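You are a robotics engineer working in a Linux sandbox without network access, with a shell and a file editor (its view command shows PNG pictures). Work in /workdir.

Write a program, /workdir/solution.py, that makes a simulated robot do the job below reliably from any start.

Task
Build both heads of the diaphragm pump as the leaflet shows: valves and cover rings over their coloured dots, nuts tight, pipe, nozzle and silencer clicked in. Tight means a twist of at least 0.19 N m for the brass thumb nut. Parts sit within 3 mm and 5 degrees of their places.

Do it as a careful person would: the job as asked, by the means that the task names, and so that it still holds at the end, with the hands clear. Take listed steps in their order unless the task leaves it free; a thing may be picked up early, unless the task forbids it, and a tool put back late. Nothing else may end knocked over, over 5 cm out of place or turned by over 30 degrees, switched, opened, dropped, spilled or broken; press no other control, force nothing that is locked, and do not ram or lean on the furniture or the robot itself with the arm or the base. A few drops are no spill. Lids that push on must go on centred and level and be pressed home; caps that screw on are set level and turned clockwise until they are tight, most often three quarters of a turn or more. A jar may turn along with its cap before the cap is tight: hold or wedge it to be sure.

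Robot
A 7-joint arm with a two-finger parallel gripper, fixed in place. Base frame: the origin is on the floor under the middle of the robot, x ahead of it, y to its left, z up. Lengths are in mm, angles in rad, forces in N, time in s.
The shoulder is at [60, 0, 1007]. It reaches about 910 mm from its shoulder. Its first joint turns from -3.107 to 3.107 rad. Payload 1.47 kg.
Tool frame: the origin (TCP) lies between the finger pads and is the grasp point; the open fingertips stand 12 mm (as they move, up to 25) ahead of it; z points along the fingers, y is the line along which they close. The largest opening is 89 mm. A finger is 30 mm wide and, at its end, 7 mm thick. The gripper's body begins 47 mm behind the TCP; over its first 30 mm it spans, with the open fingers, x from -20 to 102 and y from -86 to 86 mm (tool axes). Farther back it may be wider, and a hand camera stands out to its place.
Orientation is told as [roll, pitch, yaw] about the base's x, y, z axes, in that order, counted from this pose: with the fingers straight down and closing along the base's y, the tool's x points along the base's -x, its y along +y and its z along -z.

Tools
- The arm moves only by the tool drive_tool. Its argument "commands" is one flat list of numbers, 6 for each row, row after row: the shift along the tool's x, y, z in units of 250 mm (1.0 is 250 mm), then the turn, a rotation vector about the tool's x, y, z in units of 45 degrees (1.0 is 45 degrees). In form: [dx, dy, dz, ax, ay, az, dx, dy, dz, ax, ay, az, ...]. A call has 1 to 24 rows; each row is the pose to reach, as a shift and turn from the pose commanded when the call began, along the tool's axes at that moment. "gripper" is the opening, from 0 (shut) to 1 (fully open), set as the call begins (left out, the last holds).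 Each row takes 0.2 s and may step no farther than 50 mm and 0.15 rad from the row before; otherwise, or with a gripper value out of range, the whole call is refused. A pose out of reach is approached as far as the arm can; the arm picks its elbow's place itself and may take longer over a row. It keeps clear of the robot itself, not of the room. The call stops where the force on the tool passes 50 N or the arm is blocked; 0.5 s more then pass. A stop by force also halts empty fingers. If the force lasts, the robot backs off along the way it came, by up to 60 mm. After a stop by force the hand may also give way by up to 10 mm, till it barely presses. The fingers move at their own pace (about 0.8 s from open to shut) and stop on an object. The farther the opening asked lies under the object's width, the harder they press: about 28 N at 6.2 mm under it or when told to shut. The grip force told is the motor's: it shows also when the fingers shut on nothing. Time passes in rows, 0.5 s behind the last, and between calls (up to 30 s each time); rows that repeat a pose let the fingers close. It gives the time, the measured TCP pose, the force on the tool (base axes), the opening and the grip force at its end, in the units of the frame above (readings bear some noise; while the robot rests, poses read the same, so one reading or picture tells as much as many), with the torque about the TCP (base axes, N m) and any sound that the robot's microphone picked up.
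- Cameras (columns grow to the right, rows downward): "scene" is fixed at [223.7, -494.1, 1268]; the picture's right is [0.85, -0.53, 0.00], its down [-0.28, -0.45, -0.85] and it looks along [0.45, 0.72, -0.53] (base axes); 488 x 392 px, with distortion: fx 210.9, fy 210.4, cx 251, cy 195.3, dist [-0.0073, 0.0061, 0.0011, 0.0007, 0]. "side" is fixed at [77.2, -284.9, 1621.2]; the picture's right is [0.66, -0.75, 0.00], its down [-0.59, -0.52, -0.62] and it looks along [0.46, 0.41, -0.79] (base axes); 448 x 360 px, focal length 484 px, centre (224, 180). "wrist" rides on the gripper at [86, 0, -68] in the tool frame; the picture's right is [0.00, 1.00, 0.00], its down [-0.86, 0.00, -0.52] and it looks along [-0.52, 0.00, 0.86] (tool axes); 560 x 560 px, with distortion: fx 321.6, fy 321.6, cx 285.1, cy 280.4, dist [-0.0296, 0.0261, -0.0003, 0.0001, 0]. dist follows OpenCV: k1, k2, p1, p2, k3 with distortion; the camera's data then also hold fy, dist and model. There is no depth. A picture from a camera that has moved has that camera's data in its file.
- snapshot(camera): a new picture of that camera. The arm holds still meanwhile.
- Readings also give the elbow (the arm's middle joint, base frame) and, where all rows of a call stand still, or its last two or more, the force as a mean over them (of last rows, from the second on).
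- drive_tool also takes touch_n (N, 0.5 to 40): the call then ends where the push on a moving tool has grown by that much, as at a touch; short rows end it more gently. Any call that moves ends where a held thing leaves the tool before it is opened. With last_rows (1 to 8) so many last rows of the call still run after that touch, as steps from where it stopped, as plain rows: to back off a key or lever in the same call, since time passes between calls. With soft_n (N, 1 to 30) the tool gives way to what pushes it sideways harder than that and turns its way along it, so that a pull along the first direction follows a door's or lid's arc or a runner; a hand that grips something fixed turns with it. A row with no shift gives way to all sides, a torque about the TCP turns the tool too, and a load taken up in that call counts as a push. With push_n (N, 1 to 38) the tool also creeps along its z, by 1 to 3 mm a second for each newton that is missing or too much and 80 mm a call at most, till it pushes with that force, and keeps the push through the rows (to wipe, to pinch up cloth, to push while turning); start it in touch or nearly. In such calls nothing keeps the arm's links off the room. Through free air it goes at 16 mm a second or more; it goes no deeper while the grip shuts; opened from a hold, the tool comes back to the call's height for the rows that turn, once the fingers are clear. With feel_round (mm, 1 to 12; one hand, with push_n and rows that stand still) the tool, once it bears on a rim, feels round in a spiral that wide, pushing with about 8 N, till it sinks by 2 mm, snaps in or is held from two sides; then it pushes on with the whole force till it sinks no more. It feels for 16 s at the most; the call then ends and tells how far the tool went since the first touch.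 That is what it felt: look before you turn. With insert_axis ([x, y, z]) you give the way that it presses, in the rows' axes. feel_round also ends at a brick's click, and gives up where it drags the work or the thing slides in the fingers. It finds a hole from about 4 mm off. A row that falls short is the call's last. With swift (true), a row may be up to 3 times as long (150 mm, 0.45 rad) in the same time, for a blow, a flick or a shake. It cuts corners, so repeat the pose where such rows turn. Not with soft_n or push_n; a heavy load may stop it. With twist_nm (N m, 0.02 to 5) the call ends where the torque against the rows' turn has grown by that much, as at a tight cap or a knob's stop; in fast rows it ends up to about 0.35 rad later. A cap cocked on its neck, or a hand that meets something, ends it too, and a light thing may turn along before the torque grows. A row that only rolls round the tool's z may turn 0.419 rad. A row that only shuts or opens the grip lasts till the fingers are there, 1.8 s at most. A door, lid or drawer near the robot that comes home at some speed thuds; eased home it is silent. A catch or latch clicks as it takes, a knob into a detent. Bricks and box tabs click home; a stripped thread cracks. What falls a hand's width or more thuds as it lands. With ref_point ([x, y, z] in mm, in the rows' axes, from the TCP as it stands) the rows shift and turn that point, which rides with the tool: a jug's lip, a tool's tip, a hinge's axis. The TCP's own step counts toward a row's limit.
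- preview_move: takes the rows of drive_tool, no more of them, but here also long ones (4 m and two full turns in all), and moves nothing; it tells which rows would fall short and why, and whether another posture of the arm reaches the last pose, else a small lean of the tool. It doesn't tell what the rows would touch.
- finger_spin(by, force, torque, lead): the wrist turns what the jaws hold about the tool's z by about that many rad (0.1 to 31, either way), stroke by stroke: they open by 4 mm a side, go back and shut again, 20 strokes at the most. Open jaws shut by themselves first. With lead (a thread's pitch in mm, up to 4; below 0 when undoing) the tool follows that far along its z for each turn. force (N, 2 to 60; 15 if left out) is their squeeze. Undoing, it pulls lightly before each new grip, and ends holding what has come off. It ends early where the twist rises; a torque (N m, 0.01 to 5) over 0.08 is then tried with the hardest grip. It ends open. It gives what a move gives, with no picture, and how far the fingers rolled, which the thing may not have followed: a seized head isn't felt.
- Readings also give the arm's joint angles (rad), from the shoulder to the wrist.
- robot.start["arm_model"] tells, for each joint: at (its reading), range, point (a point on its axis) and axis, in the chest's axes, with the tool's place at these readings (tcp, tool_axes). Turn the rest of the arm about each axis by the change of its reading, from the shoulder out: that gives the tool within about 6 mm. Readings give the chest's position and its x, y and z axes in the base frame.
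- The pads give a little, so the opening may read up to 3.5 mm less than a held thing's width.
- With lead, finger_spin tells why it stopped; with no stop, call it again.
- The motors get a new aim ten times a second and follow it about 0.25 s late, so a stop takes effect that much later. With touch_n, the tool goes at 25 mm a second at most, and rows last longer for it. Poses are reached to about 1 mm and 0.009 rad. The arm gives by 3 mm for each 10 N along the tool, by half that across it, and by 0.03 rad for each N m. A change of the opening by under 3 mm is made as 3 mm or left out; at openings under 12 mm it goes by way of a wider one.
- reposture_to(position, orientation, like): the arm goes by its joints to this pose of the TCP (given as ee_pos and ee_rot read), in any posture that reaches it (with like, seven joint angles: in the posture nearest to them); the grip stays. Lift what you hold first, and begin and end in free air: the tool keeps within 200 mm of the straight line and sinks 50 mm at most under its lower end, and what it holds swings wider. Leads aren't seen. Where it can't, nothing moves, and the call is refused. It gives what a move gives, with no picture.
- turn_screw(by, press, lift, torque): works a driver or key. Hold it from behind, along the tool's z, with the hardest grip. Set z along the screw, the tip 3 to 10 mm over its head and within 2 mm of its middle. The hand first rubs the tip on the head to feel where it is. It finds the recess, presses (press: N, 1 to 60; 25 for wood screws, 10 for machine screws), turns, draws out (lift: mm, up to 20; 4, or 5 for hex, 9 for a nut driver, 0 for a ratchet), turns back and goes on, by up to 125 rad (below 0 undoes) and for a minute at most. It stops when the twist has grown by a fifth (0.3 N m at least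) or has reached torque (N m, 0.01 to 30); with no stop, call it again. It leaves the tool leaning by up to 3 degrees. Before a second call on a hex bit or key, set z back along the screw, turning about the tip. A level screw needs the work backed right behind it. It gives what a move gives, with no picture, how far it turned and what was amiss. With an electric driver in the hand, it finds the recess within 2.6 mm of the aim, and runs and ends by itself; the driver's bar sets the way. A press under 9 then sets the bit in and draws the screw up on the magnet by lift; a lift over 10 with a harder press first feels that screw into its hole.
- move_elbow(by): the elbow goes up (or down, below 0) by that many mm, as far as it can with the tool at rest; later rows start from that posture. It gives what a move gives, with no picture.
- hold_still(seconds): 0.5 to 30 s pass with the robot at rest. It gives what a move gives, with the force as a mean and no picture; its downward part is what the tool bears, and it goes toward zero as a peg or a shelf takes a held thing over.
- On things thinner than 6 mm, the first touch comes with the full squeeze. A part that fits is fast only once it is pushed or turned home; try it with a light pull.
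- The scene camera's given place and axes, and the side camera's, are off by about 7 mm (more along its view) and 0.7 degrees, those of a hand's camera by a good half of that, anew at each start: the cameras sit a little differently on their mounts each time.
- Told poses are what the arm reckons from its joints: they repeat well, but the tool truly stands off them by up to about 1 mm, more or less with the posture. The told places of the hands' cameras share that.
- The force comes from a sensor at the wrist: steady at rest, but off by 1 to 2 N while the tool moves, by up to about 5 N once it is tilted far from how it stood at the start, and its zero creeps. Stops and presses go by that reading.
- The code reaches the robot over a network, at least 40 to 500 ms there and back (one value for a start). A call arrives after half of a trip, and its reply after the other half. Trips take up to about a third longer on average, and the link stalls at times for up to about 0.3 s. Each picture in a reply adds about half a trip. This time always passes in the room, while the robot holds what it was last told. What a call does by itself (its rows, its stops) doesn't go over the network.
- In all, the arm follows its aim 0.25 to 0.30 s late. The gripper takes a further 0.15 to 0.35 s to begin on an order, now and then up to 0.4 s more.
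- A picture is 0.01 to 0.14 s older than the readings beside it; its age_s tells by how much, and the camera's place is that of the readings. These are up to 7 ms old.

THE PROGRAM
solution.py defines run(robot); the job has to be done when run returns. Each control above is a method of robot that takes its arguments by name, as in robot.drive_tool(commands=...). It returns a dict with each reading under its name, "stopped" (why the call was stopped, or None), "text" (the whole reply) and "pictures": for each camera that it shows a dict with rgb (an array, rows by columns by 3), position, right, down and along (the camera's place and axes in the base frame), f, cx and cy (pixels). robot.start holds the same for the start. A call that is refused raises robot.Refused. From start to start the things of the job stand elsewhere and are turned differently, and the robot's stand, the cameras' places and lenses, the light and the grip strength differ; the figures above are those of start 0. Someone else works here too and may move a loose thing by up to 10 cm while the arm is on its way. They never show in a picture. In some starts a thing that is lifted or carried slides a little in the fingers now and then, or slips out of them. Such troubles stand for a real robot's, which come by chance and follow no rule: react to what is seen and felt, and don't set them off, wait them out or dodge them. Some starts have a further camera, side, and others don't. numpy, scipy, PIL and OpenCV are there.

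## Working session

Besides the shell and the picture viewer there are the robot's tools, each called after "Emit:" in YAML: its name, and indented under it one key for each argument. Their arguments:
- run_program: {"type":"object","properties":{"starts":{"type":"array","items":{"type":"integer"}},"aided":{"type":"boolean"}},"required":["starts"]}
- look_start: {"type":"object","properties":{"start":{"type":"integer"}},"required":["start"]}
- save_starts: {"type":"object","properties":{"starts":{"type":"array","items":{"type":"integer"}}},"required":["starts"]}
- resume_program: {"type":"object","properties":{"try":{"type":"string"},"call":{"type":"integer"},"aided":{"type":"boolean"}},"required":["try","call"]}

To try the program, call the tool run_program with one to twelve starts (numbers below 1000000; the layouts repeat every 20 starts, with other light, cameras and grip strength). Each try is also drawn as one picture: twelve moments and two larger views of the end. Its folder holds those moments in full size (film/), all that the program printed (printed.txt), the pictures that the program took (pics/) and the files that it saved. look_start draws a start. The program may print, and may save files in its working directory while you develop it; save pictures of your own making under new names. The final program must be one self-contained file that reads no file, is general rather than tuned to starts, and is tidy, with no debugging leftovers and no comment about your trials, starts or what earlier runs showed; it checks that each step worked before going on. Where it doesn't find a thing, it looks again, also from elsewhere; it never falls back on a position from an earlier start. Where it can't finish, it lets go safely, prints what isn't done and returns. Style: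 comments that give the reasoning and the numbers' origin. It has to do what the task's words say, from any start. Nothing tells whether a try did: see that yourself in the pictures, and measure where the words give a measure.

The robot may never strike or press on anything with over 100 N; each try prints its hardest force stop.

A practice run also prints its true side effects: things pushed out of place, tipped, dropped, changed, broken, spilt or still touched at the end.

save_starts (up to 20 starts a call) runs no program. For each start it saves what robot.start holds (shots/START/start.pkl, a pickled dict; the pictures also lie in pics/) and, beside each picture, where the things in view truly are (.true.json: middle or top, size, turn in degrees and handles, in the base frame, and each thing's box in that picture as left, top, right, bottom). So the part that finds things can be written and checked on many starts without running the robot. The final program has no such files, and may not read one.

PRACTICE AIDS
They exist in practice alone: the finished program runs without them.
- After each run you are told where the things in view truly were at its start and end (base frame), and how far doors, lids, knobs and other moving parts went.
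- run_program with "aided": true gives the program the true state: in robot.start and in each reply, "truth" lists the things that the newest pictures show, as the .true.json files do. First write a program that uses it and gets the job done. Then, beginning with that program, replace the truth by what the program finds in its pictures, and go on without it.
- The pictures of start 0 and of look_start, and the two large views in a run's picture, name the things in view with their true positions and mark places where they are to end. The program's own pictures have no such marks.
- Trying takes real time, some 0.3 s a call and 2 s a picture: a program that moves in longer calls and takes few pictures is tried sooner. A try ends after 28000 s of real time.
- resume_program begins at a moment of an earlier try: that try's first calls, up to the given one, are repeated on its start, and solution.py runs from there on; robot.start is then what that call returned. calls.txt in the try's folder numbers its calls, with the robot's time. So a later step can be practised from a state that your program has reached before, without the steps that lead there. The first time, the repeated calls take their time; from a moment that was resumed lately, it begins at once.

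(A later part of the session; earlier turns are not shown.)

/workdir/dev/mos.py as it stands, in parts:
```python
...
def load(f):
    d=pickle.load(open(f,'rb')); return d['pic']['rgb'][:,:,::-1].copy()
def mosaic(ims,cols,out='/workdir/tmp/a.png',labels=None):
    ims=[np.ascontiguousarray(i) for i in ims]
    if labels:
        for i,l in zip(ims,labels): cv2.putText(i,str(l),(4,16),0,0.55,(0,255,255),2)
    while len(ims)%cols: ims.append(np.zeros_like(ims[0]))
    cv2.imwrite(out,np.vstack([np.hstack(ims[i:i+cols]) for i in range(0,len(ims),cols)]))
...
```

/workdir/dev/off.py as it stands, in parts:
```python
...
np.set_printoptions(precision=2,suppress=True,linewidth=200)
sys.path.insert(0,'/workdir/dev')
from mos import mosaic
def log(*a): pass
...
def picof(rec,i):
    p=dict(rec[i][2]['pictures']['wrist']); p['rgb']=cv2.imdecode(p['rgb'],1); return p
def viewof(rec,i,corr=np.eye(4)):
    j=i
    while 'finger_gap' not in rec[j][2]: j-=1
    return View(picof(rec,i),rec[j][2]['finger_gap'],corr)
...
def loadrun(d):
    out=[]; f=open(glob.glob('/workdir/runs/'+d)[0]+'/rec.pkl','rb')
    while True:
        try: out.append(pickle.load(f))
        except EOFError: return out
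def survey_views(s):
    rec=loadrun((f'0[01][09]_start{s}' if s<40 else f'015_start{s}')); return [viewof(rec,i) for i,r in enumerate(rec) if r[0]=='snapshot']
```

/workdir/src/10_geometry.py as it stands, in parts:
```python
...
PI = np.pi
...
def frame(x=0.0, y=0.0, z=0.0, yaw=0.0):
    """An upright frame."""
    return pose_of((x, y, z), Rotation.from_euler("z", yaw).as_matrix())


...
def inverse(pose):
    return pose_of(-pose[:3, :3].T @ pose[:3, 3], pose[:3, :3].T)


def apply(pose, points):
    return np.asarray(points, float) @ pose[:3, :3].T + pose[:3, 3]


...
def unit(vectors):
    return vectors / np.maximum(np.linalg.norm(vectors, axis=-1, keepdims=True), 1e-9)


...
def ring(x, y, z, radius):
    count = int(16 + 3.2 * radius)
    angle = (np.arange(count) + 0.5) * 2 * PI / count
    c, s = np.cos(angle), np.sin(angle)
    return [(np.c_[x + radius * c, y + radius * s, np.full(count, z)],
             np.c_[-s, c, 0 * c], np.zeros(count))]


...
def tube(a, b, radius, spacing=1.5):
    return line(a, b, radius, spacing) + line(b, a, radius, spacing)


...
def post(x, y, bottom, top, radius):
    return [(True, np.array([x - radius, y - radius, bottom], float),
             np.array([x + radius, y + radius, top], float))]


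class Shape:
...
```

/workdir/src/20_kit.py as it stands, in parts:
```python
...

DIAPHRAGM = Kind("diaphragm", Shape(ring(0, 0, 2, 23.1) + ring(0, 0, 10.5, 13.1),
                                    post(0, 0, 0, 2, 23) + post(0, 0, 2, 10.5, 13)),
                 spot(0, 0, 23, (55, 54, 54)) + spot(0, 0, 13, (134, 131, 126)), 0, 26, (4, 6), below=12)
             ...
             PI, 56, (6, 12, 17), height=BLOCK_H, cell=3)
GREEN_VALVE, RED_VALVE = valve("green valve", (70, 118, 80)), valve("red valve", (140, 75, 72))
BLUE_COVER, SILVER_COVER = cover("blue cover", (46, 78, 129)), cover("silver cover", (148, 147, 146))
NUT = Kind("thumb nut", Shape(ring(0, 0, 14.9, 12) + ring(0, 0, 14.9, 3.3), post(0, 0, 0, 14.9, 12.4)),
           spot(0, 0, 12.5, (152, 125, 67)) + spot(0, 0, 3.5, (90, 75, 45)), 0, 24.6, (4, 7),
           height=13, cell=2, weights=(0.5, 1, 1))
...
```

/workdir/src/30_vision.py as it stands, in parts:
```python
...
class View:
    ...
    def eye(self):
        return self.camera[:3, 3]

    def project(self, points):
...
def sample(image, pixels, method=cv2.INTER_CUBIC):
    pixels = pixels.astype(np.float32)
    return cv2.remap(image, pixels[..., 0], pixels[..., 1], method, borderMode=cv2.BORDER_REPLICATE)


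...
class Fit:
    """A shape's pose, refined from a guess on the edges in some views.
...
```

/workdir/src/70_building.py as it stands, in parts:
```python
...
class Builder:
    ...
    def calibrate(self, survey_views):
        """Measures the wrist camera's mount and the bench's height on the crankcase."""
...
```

View /workdir/runs/016_start73/film.png

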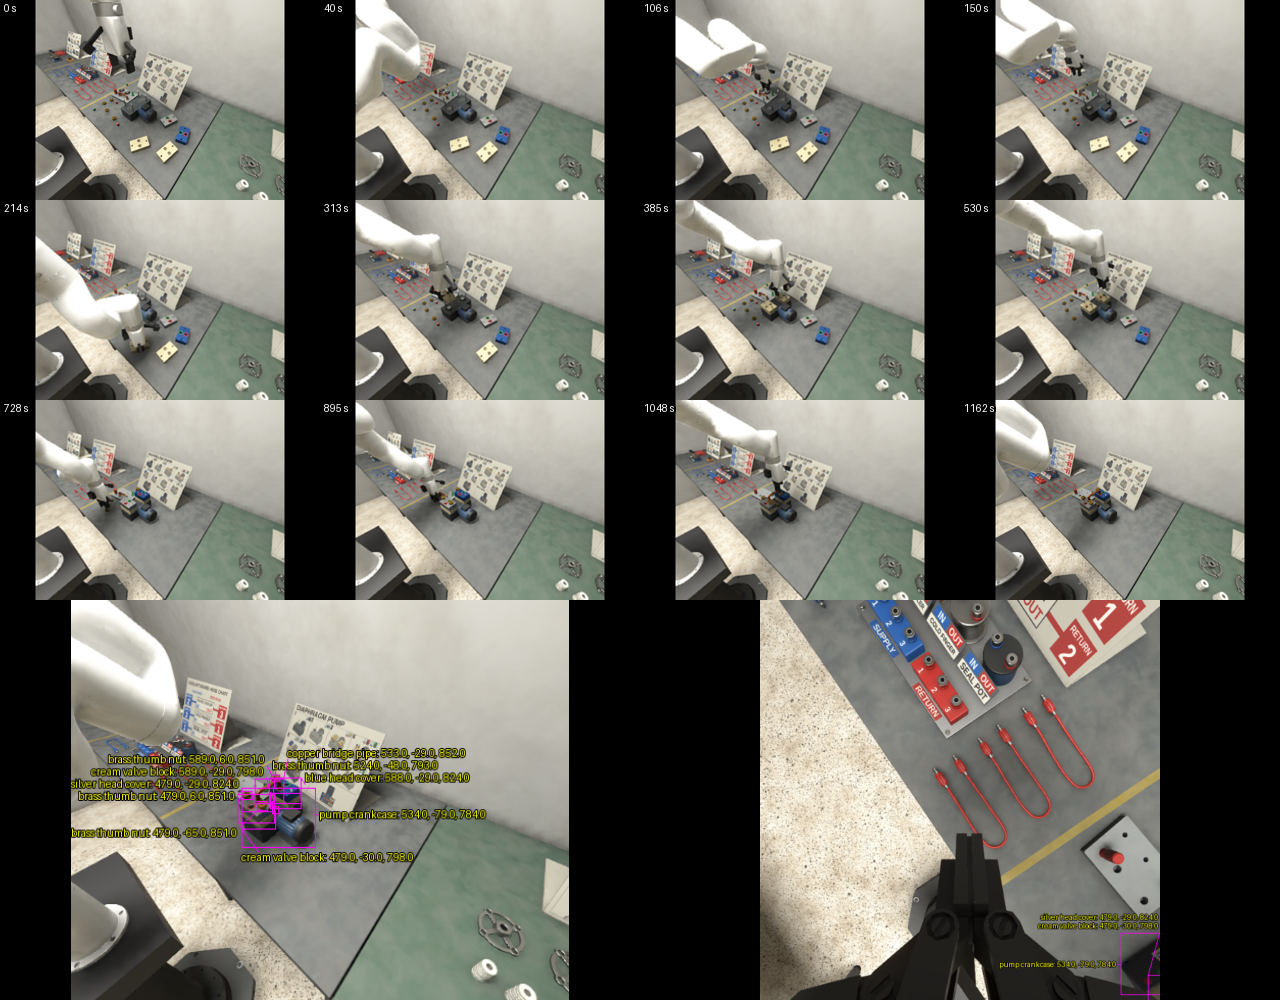

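```bash
cd /workdir; cat dev/mos.py; cat > tmp/v.py <<'E'
import sys; sys.path.insert(0,'/workdir/dev')
from off import *
# usage: v.py out cols size run:call:x,y,w ...
ims=[];recs={}
cols,size=int(sys.argv[1]),int(sys.argv[2])
for a in sys.argv[3:]:
    p=a.split(':'); r=p[0]
    if r not in recs: recs[r]=loadrun(r)
    rec=recs[r]; i=int(p[1])
    while rec[i][0]!='snapshot': i-=1
    im=picof(rec,i)['rgb'][:,:,::-1]
    if len(p)>2: x,y,w=map(int,p[2].split(',')); im=im[y:y+w,x:x+w]
    im=cv2.resize(im,(size,size),interpolation=cv2.INTER_CUBIC); cv2.putText(im,f'{r[-3:]}:{i}',(3,14),0,0.5,(0,255,255),1); ims.append(im)
while len(ims)%cols: ims.append(ims[0]*0)
cv2.imwrite('/workdir/tmp/a.png',np.vstack([np.hstack(ims[i:i+cols]) for i in range(0,len(ims),cols)]))
E
cp tmp/v.py dev/v.py; R=016_start73; python3 dev/v.py 4 320 $R:503:220,200,130 $R:509:220,290,130 $R:512:220,290,130 $R:519:220,290,130 $R:531:220,200,130 $R:535:220,290,130 $R:538:220,290,130 $R:545:220,290,130
```

```text
import sys,pickle,cv2,numpy as np
def load(f):
    d=pickle.load(open(f,'rb')); return d['pic']['rgb'][:,:,::-1].copy()
def mosaic(ims,cols,out='/workdir/tmp/a.png',labels=None):
    ims=[np.ascontiguousarray(i) for i in ims]
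    if labels:
        for i,l in zip(ims,labels): cv2.putText(i,str(l),(4,16),0,0.55,(0,255,255),2)
    while len(ims)%cols: ims.append(np.zeros_like(ims[0]))
    cv2.imwrite(out,np.vstack([np.hstack(ims[i:i+cols]) for i in range(0,len(ims),cols)]))
if __name__=='__main__':
    d=sys.argv[1]; names=sys.argv[3:]
    mosaic([load(f'{d}/{n}.pkl') for n in names],int(sys.argv[2]),labels=names)
```

View /workdir/tmp/a.png

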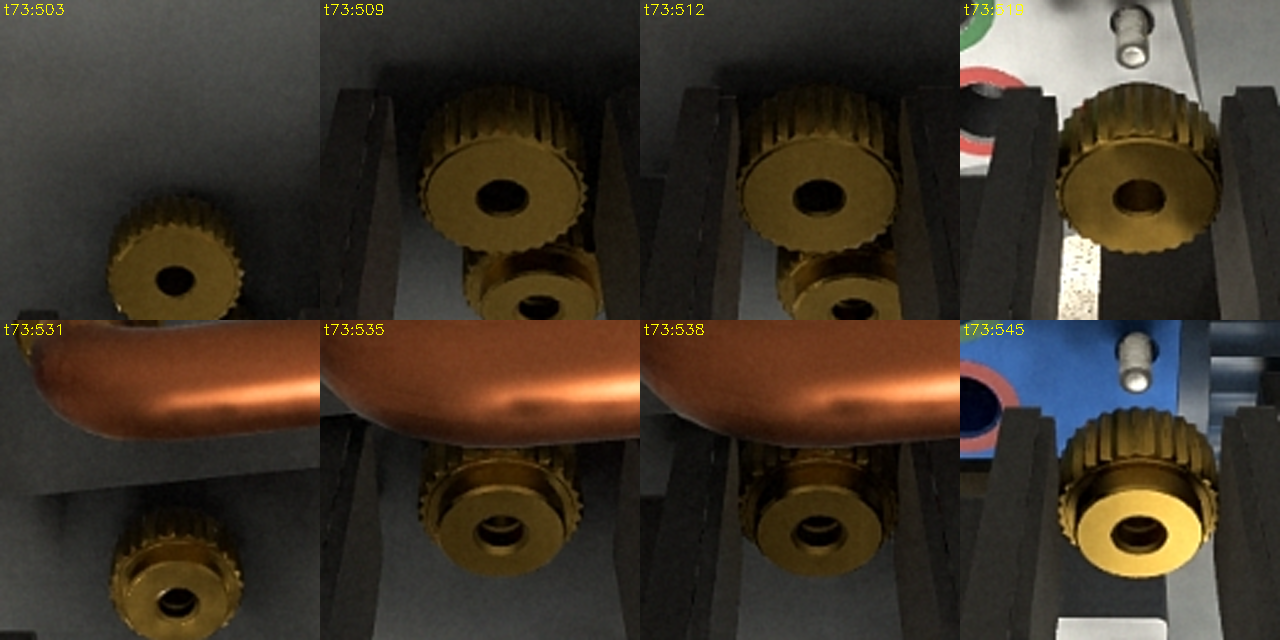

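```bash
cd /workdir; cat > tmp/j.py <<'E'
import sys; sys.path.insert(0,'/workdir/dev')
from off import *
for r in ['016_start61','016_start73','016_start69']:
    rec=loadrun(r)
    for i,(n,kw,o) in enumerate(rec):
        if n=='reposture_to':
            p=rec[i-1][2]
            print(i,round(o['clock']-p['clock'],1),np.array(p['joint angles']),np.array(o['joint angles']),np.array(kw['position'])-o['ee_pos'],o['text'].split('\n')[0][:100])
print(o['text'])
rec=loadrun('016_start73')
for i in (122,438): print(rec[i][2]['text'], rec[i-1][2]['clock'])
rec=loadrun('016_start61')
for i in (88,89,90,91): print(rec[i][0],np.array(rec[i][2]['ee_pos']),rec[i][2]['clock'],rec[i][2].get('stopped'),rec[i][2].get('heard'))
E
python3 tmp/j.py; sed -n '/^\[72\] calib/q;p' runs/016_start61/log.txt | grep "case?" | cut -c1-150 | head -12
```

```text
2 5.7 [ 0.86 -0.23 -0.23  1.93 -0.05  1.44 -2.5 ] [ 1.17 -0.32  0.27  2.09 -0.46  1.42  1.72] [0.1  0.63 0.  ] clock: 6.8
31 2.8 [ 2.67 -1.1  -1.16  1.88 -1.35  1.37  0.75] [ 1.17 -0.49  0.41  2.21 -0.36  1.42  1.66] [ 0.06 -0.15  0.4 ] clock: 52.7
95 3.5 [ 1.32 -0.17 -1.68  1.66 -0.17  1.46  0.33] [ 0.84 -0.25  0.41  2.02 -0.45  1.4   1.7 ] [0.51 0.12 0.15] clock: 185.3
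288 2.7 [ 0.48 -0.92 -0.28  2.37 -0.23  1.67  0.29] [ 1.18 -0.31  0.27  2.09 -0.47  1.42  1.73] [ 0.2  -0.37  0.05] clock: 543.1
539 6.5 [ 1.93  1.44 -2.49  2.13  0.84  2.21 -1.04] [ 1.18 -0.49  0.41  2.21 -0.35  1.42  1.66] [ 0.06 -0.25 -0.25] clock: 1002.0
727 3.3 [ 0.2  -0.21 -0.4   1.9  -0.08  1.43 -0.35] [ 0.81 -0.25  0.43  2.02 -0.44  1.39  1.69] [ 0.11 -0.08  0.25] clock: 1309.4
756 2.8 [ 2.5  -0.86 -1.33  1.81 -1.15  1.15  0.67] [ 1.18 -0.31  0.26  2.09 -0.46  1.42  1.73] [-0.3   0.03  0.15] clock: 1361.9
2 3.0 [-0.76 -0.27  0.38  1.94  0.1   1.45  2.74] [ 1.17 -0.32  0.27  2.09 -0.47  1.42  1.73] [ 0.5  -0.37  0.  ] clock: 4.1
126 4.3 [ 1.95  0.36 -2.67  2.01  0.16  1.45 -0.23] [ 1.18 -0.49  0.41  2.21 -0.35  1.42  1.66] [0.56 0.25 0.15] clock: 224.4
442 2.7 [ 0.45 -0.26 -0.32  1.95 -0.07  1.44  0.09] [ 0.77 -0.26  0.47  2.02 -0.43  1.39  1.68] [ 0.81 -0.18 -0.25] clock: 746.7
665 2.9 [ 0.07 -0.   -0.13  1.7   0.01  1.45 -0.06] [ 1.18 -0.32  0.27  2.09 -0.47  1.42  1.73] [0.5  0.33 0.15] clock: 1073.5
694 2.6 [ 2.68 -1.11 -1.15  1.89 -1.37  1.38  0.76] [ 1.17 -0.49  0.41  2.21 -0.36  1.42  1.66] [-0.44  0.05  0.45] clock: 1120.3
2 4.8 [ 1.38 -0.4  -0.    2.07 -0.    1.48 -1.76] [ 1.17 -0.32  0.27  2.09 -0.46  1.42  1.73] [ 0.6  -0.07  0.4 ] clock: 5.9
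92 3.5 [ 3.04 -0.64 -1.78  1.28 -0.62  1.68  0.55] [ 1.17 -0.49  0.41  2.21 -0.35  1.42  1.66] [ 0.36 -0.35  0.43] clock: 182.8
632 4.5 [ 0.12 -0.11  0.01  1.81  0.04  1.44 -1.42] [ 0.81 -0.25  0.44  2.02 -0.44  1.39  1.69] [ 0.11 -0.08  0.23] clock: 1149.7
661 2.7 [ 2.5  -0.86 -1.32  1.8  -1.14  1.16  0.65] [ 1.19 -0.32  0.26  2.09 -0.47  1.42  1.73] [0.3  0.13 0.63] clock: 1203.2
taken
clock: 216.9
ee_pos: [376.9, -222.1, 899.5]
ee_rot: [0.003, 0.004, 2.609]
contact_force: [0.2, -0.9, 0.6]
ft_torque: [0.12, 0.02, 0.0]
finger_gap: 21.6
grasp_force: 2.0
joint angles: [1.963, 0.22, -2.587, 2.447, 0.145, 0.885, -0.192]
elbow: [77.9, 30.1, 1303.0]
joints allow a turn about the tool's z of: [3.84, -2.967]
chest position: [-0.0, -0.0, 1007.1]
chest axes: [[1.0, 0.0, 0.0], [0.0, 1.0, 0.0], [0.0, 0.0, 1.0]]
stopped in row 5: the held thing left the tool; the commanded pose is now the measured one 215.2
clock: 740.9
ee_pos: [463.9, 33.4, 908.6]
ee_rot: [-0.007, -0.005, -3.079]
contact_force: [-0.9, -0.6, 1.6]
ft_torque: [0.09, -0.13, 0.0]
finger_gap: 0.0
grasp_force: 22.5
joint angles: [0.471, -0.147, -0.384, 2.367, -0.061, 0.916, 0.066]
elbow: [74.0, -15.0, 1304.0]
joints allow a turn about the tool's z of: [2.967, -3.142]
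chest position: [-0.1, -0.0, 1007.1]
chest axes: [[1.0, 0.0001, 0.0], [-0.0001, 1.0, 0.0], [0.0, 0.0, 1.0]]
heard: thud
stopped in row 4: the held thing left the tool; the commanded pose is now the measured one 739.6
drive_tool [ 477.3 -223.1  758.9] 173.1 None None
drive_tool [ 476.5 -222.5  907.6] 174.9 None None
move_elbow [ 476.7 -222.9  907.5] 176.5 None None
drive_tool [ 493.1 -221.5  907. ] 178.1 stopped in row 5: the held thing left the tool; the commanded pose is now the measured one thud
[27]    case? [368. -48.] -76.537 [0.23 0.14 0.13 0.18 0.   0.   0.   0.  ]
[27]    case? [ 456. -112.] 6.031 [0.   0.48 0.91 0.93 0.54 0.36 0.51 0.  ]
[27]    case? [ 524. -232.] 156.81 [0.   0.26 0.17 0.33 0.09 0.18 0.42 0.  ]
[27]    case? [ 560. -276.] 117.607 [0.   0.   0.1  0.14 0.14 0.2  0.   0.  ]
[27]    case? [ 404. -280.] -106.692 [0.   0.1  0.17 0.17 0.08 0.05 0.   0.  ]
[27]    case? [ 444. -236.] -154.941 [0.   0.07 0.09 0.11 0.   0.27 0.75 0.  ]
[27]    case? [532.   0.] 108.56 [0.11 0.14 0.15 0.23 0.2  0.08 0.22 0.01]
[27]    case? [ 556. -356.] 54.28 [0.   0.   0.08 0.09 0.06 0.17 0.   0.  ]
[27]    case? [432.  56.] -170.019 [0.12 0.12 0.08 0.1  0.15 0.   0.16 0.11]
[27]    case? [ 428. -368.] -43.365 [0.   0.   0.01 0.05 0.04 0.09 0.   0.  ]
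[27]    case? [ 236. -584.] -73.521 [0. 0. 0. 0. 0. 0. 0. 0.]
[27]    case? [ 224. -420.] -85.583 [0.   0.   0.   0.   0.03 0.   0.   0.  ]
```

```bash
cd /workdir; R=016_start61; python3 dev/v.py 4 320 $R:251:245,235,80 $R:257:245,320,80 $R:260:245,320,80 $R:267:245,320,80 $R:349:245,235,80 $R:355:245,320,80 $R:358:245,320,80 $R:365:245,320,80 $R:657:135,100,300 $R:663:135,150,300 $R:672:135,100,300 $R:723:135,60,300; python3 - <<'E'
import pickle,glob,numpy as np
print({tuple(np.round(pickle.load(open(f,'rb'))['chest position'])) for f in glob.glob('/workdir/shots/*/start.pkl')})
print({tuple(np.round(pickle.load(open(f,'rb'))['arm_model']['point'][0])) for f in glob.glob('/workdir/shots/*/start.pkl')})
E
```

```text
{(np.float64(-0.0), np.float64(0.0), np.float64(1007.0))}
{(np.float64(60.0), np.float64(0.0), np.float64(0.0))}
```

View /workdir/tmp/a.png

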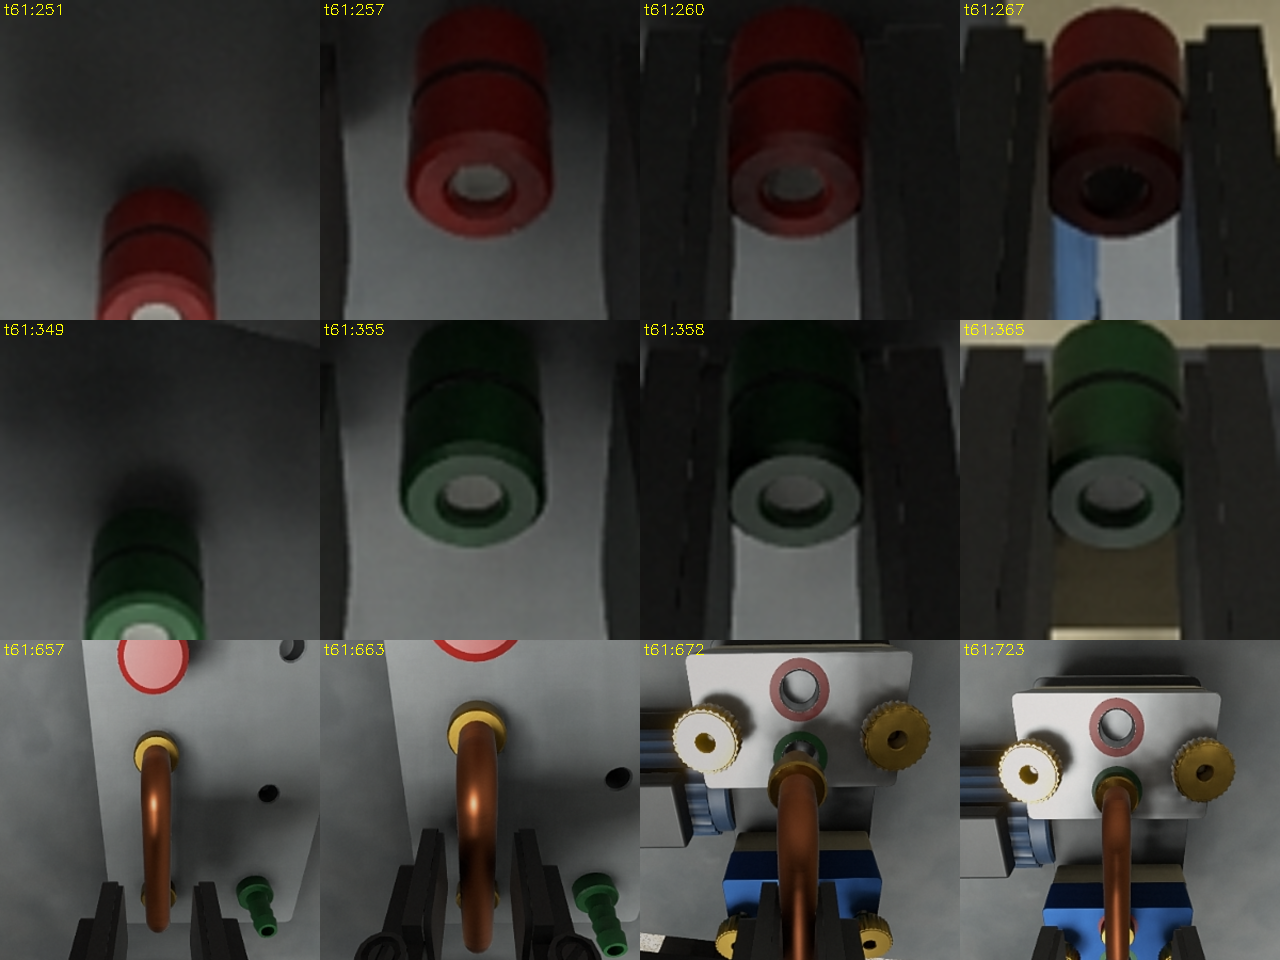

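```bash
cd /workdir; cat > dev/prof.py <<'E'
import sys; sys.path.insert(0,'/workdir/dev')
from off import *
import re
def corr_of(rec):
    snaps=[i for i,r in enumerate(rec) if r[0]=='snapshot']
    return snaps
def calib(run):
    rec=loadrun(run); L=open(glob.glob('/workdir/runs/'+run)[0]+'/log.txt').read()
    m=re.search(r'\[(\d+)\] calibrated \[(.*?)\] \[(.*?)\] (\S+)',L); n=int(m[1])
    snaps=[i for i,r in enumerate(rec) if r[0]=='snapshot' and i<=n][-5:]
    c,case,sh=calibrate([viewof(rec,i) for i in snaps],frame(*map(float,m[3].split()),np.radians(float(m[4]))),np.eye(4))
    return rec,L,c,case
def events(L,name):
    return [int(m[1]) for m in re.finditer(r'\[(\d+)\] seen '+name+r' \[.*?\] 0\.[6-9]',L)]
def scan(items,zs,rs):
    acc=np.zeros((len(zs),len(rs))); 
    for view,pose,solid in items:
        gy,gx=[np.gradient(view.tones,axis=a) for a in (0,1)]
        for i,z in enumerate(zs):
            for j,r in enumerate(rs):
                a=np.linspace(0,2*PI,40,endpoint=False); P=apply(pose,np.c_[r*np.cos(a),r*np.sin(a),0*a+z]); T=np.c_[-np.sin(a),np.cos(a),0*a]@pose[:3,:3].T
                e=apply(inverse(pose),view.eye); front=(np.cos(a)*e[0]+np.sin(a)*e[1])>0.3*np.hypot(e[0],e[1]) if z<solid else a>-1
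                u=view.project(P); t=unit(view.project(P+0.1*T)-u); n=t[:,::-1]*[1,-1]
                g=sample(gx,u[None])[0]*n[:,:1]+sample(gy,u[None])[0]*n[:,1:]
                acc[i,j]+=np.mean(np.sqrt(np.linalg.norm(g,axis=1))[front])
    return acc/len(items)
if __name__=='__main__':
    import matplotlib; matplotlib.use('Agg'); import matplotlib.pyplot as plt
    data=[calib(r) for r in ('016_start61','016_start69','016_start73')]
    fig,ax=plt.subplots(1,4,figsize=(16,8))
    specs=[('red valve',Shape(ring(0,0,20,3.5)+tube((0,0,3),(0,0,18),7),post(0,0,0,20,7)),0,20,8),
           ('green valve',Shape(ring(0,0,20,3.5)+tube((0,0,3),(0,0,18),7),post(0,0,0,20,7)),0,20,8),
           ('thumb nut',Shape(ring(0,0,15,3.3),post(0,0,0,15,12)),0,15,14),
           ('diaphragm',Shape(ring(0,0,10.5,13.1),post(0,0,0,10.5,13)),17,10.5,25)]
    for a,(name,sh,z0,top,R) in zip(ax,specs):
        items=[]
        for rec,L,c,case in data:
            for n in events(L,name):
                sn=[i for i,r in enumerate(rec) if r[0]=='snapshot' and i>=n][:2]; vs=[viewof(rec,i,c) for i in sn]
                p=frame(*vs[1].tool[:2,3],case[2,3]+z0)
                k={'red valve':RED_VALVE,'green valve':GREEN_VALVE,'thumb nut':NUT,'diaphragm':DIAPHRAGM}[name]
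                p=Fit(vs,k.shape,p,[2,2,0,0,0,0]).pose
                f=Fit(vs,sh,p,[1,1,0,0,0,0],reaches=(3,2,1.5)); print(name,f.step[:2],round(f.share,2))
                if f.share>0.6: items+=[(v,f.pose,top-0.3) for v in vs]
        zs,rs=np.arange(-2,top+3,0.25),np.arange(2,R,0.25)
        a.imshow(scan(items,zs,rs),origin='lower',extent=(rs[0]-.125,rs[-1]+.125,zs[0]-.125,zs[-1]+.125),aspect='auto'); a.set_title(name); a.set_yticks(np.arange(-2,top+3,1))
    plt.tight_layout(); plt.savefig('/workdir/tmp/a.png',dpi=80)
E
python3 dev/prof.py 2>&1 | tail -40
```

```text
Traceback (most recent call last):
  File "/workdir/dev/prof.py", line 28, in <module>
    import matplotlib; matplotlib.use('Agg'); import matplotlib.pyplot as plt
    ^^^^^^^^^^^^^^^^^
ModuleNotFoundError: No module named 'matplotlib'
```

```bash
cd /workdir; python3 - <<'E'
s=open('dev/prof.py').read()
s=s.replace("    import matplotlib; matplotlib.use('Agg'); import matplotlib.pyplot as plt\n","").replace("    fig,ax=plt.subplots(1,4,figsize=(16,8))\n","    ims=[]\n").replace("for a,(name,sh,z0,top,R) in zip(ax,specs):","for name,sh,z0,top,R in specs:")
s=s[:s.index("        a.imshow")]+'''        ims.append(show(scan(items,zs,rs),zs,rs,name))
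    cv2.imwrite('/workdir/tmp/a.png',np.hstack(ims))
'''
s=s.replace("if __name__",'''def show(acc,zs,rs,name,W=320,H=700):
    im=cv2.applyColorMap(cv2.resize(np.uint8(255*(acc-acc.min())/np.ptp(acc))[::-1],(W,H),interpolation=cv2.INTER_NEAREST),cv2.COLORMAP_VIRIDIS)
    for z in zs[zs%1==0][::1+(len(zs)>120)]: cv2.putText(im,f'{z:.0f}-',(0,int(H-(z-zs[0]+.125)/(len(zs)*.25)*H)+4),0,0.4,(255,255,255))
    for r in rs[rs%1==0][::1+(len(rs)>50)]: cv2.putText(im,f'|{r:.0f}',(int((r-rs[0]+.125)/(len(rs)*.25)*W)-2,H-3),0,0.35,(255,255,255))
    cv2.putText(im,name,(60,14),0,0.5,(255,255,255)); return im
if __name__''')
open('dev/prof.py','w').write(s)
E
python3 dev/prof.py 2>&1 | tail -40
```

```text
red valve [-0.8  -0.19] 0.94
red valve [-0.77 -0.44] 0.93
red valve [ 0.27 -0.36] 0.67
red valve [-0.04 -0.06] 0.73
red valve [-0.63 -0.07] 0.65
red valve [-0.84 -0.01] 0.91
green valve [-0.7  -0.18] 0.97
green valve [-0.7  -0.35] 0.89
green valve [-0.46 -0.45] 0.85
green valve [-0.38  0.01] 0.91
green valve [-0.66 -0.35] 0.89
green valve [-0.68 -0.36] 0.99
thumb nut [0.05 0.17] 0.92
thumb nut [ 0.07 -0.02] 0.67
thumb nut [0.14 0.04] 0.77
thumb nut [0.01 0.13] 0.75
thumb nut [-0.23 -0.28] 0.98
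thumb nut [-0.19 -0.19] 1.0
thumb nut [-0.17 -0.28] 0.9
thumb nut [-0.01 -0.22] 0.9
thumb nut [-0.08  0.07] 1.0
thumb nut [0.19 0.  ] 0.9
thumb nut [0.13 0.04] 0.65
thumb nut [-0.08  0.23] 0.94
thumb nut [ 0.41 -0.13] 0.45
diaphragm [-0.03  0.02] 0.61
diaphragm [-0.06 -0.04] 0.82
diaphragm [ 0.08 -0.05] 0.79
diaphragm [0.09 0.02] 0.8
diaphragm [-0.03  0.05] 0.75
diaphragm [-0.17  0.01] 0.85
diaphragm [-0.09 -0.01] 0.85
```

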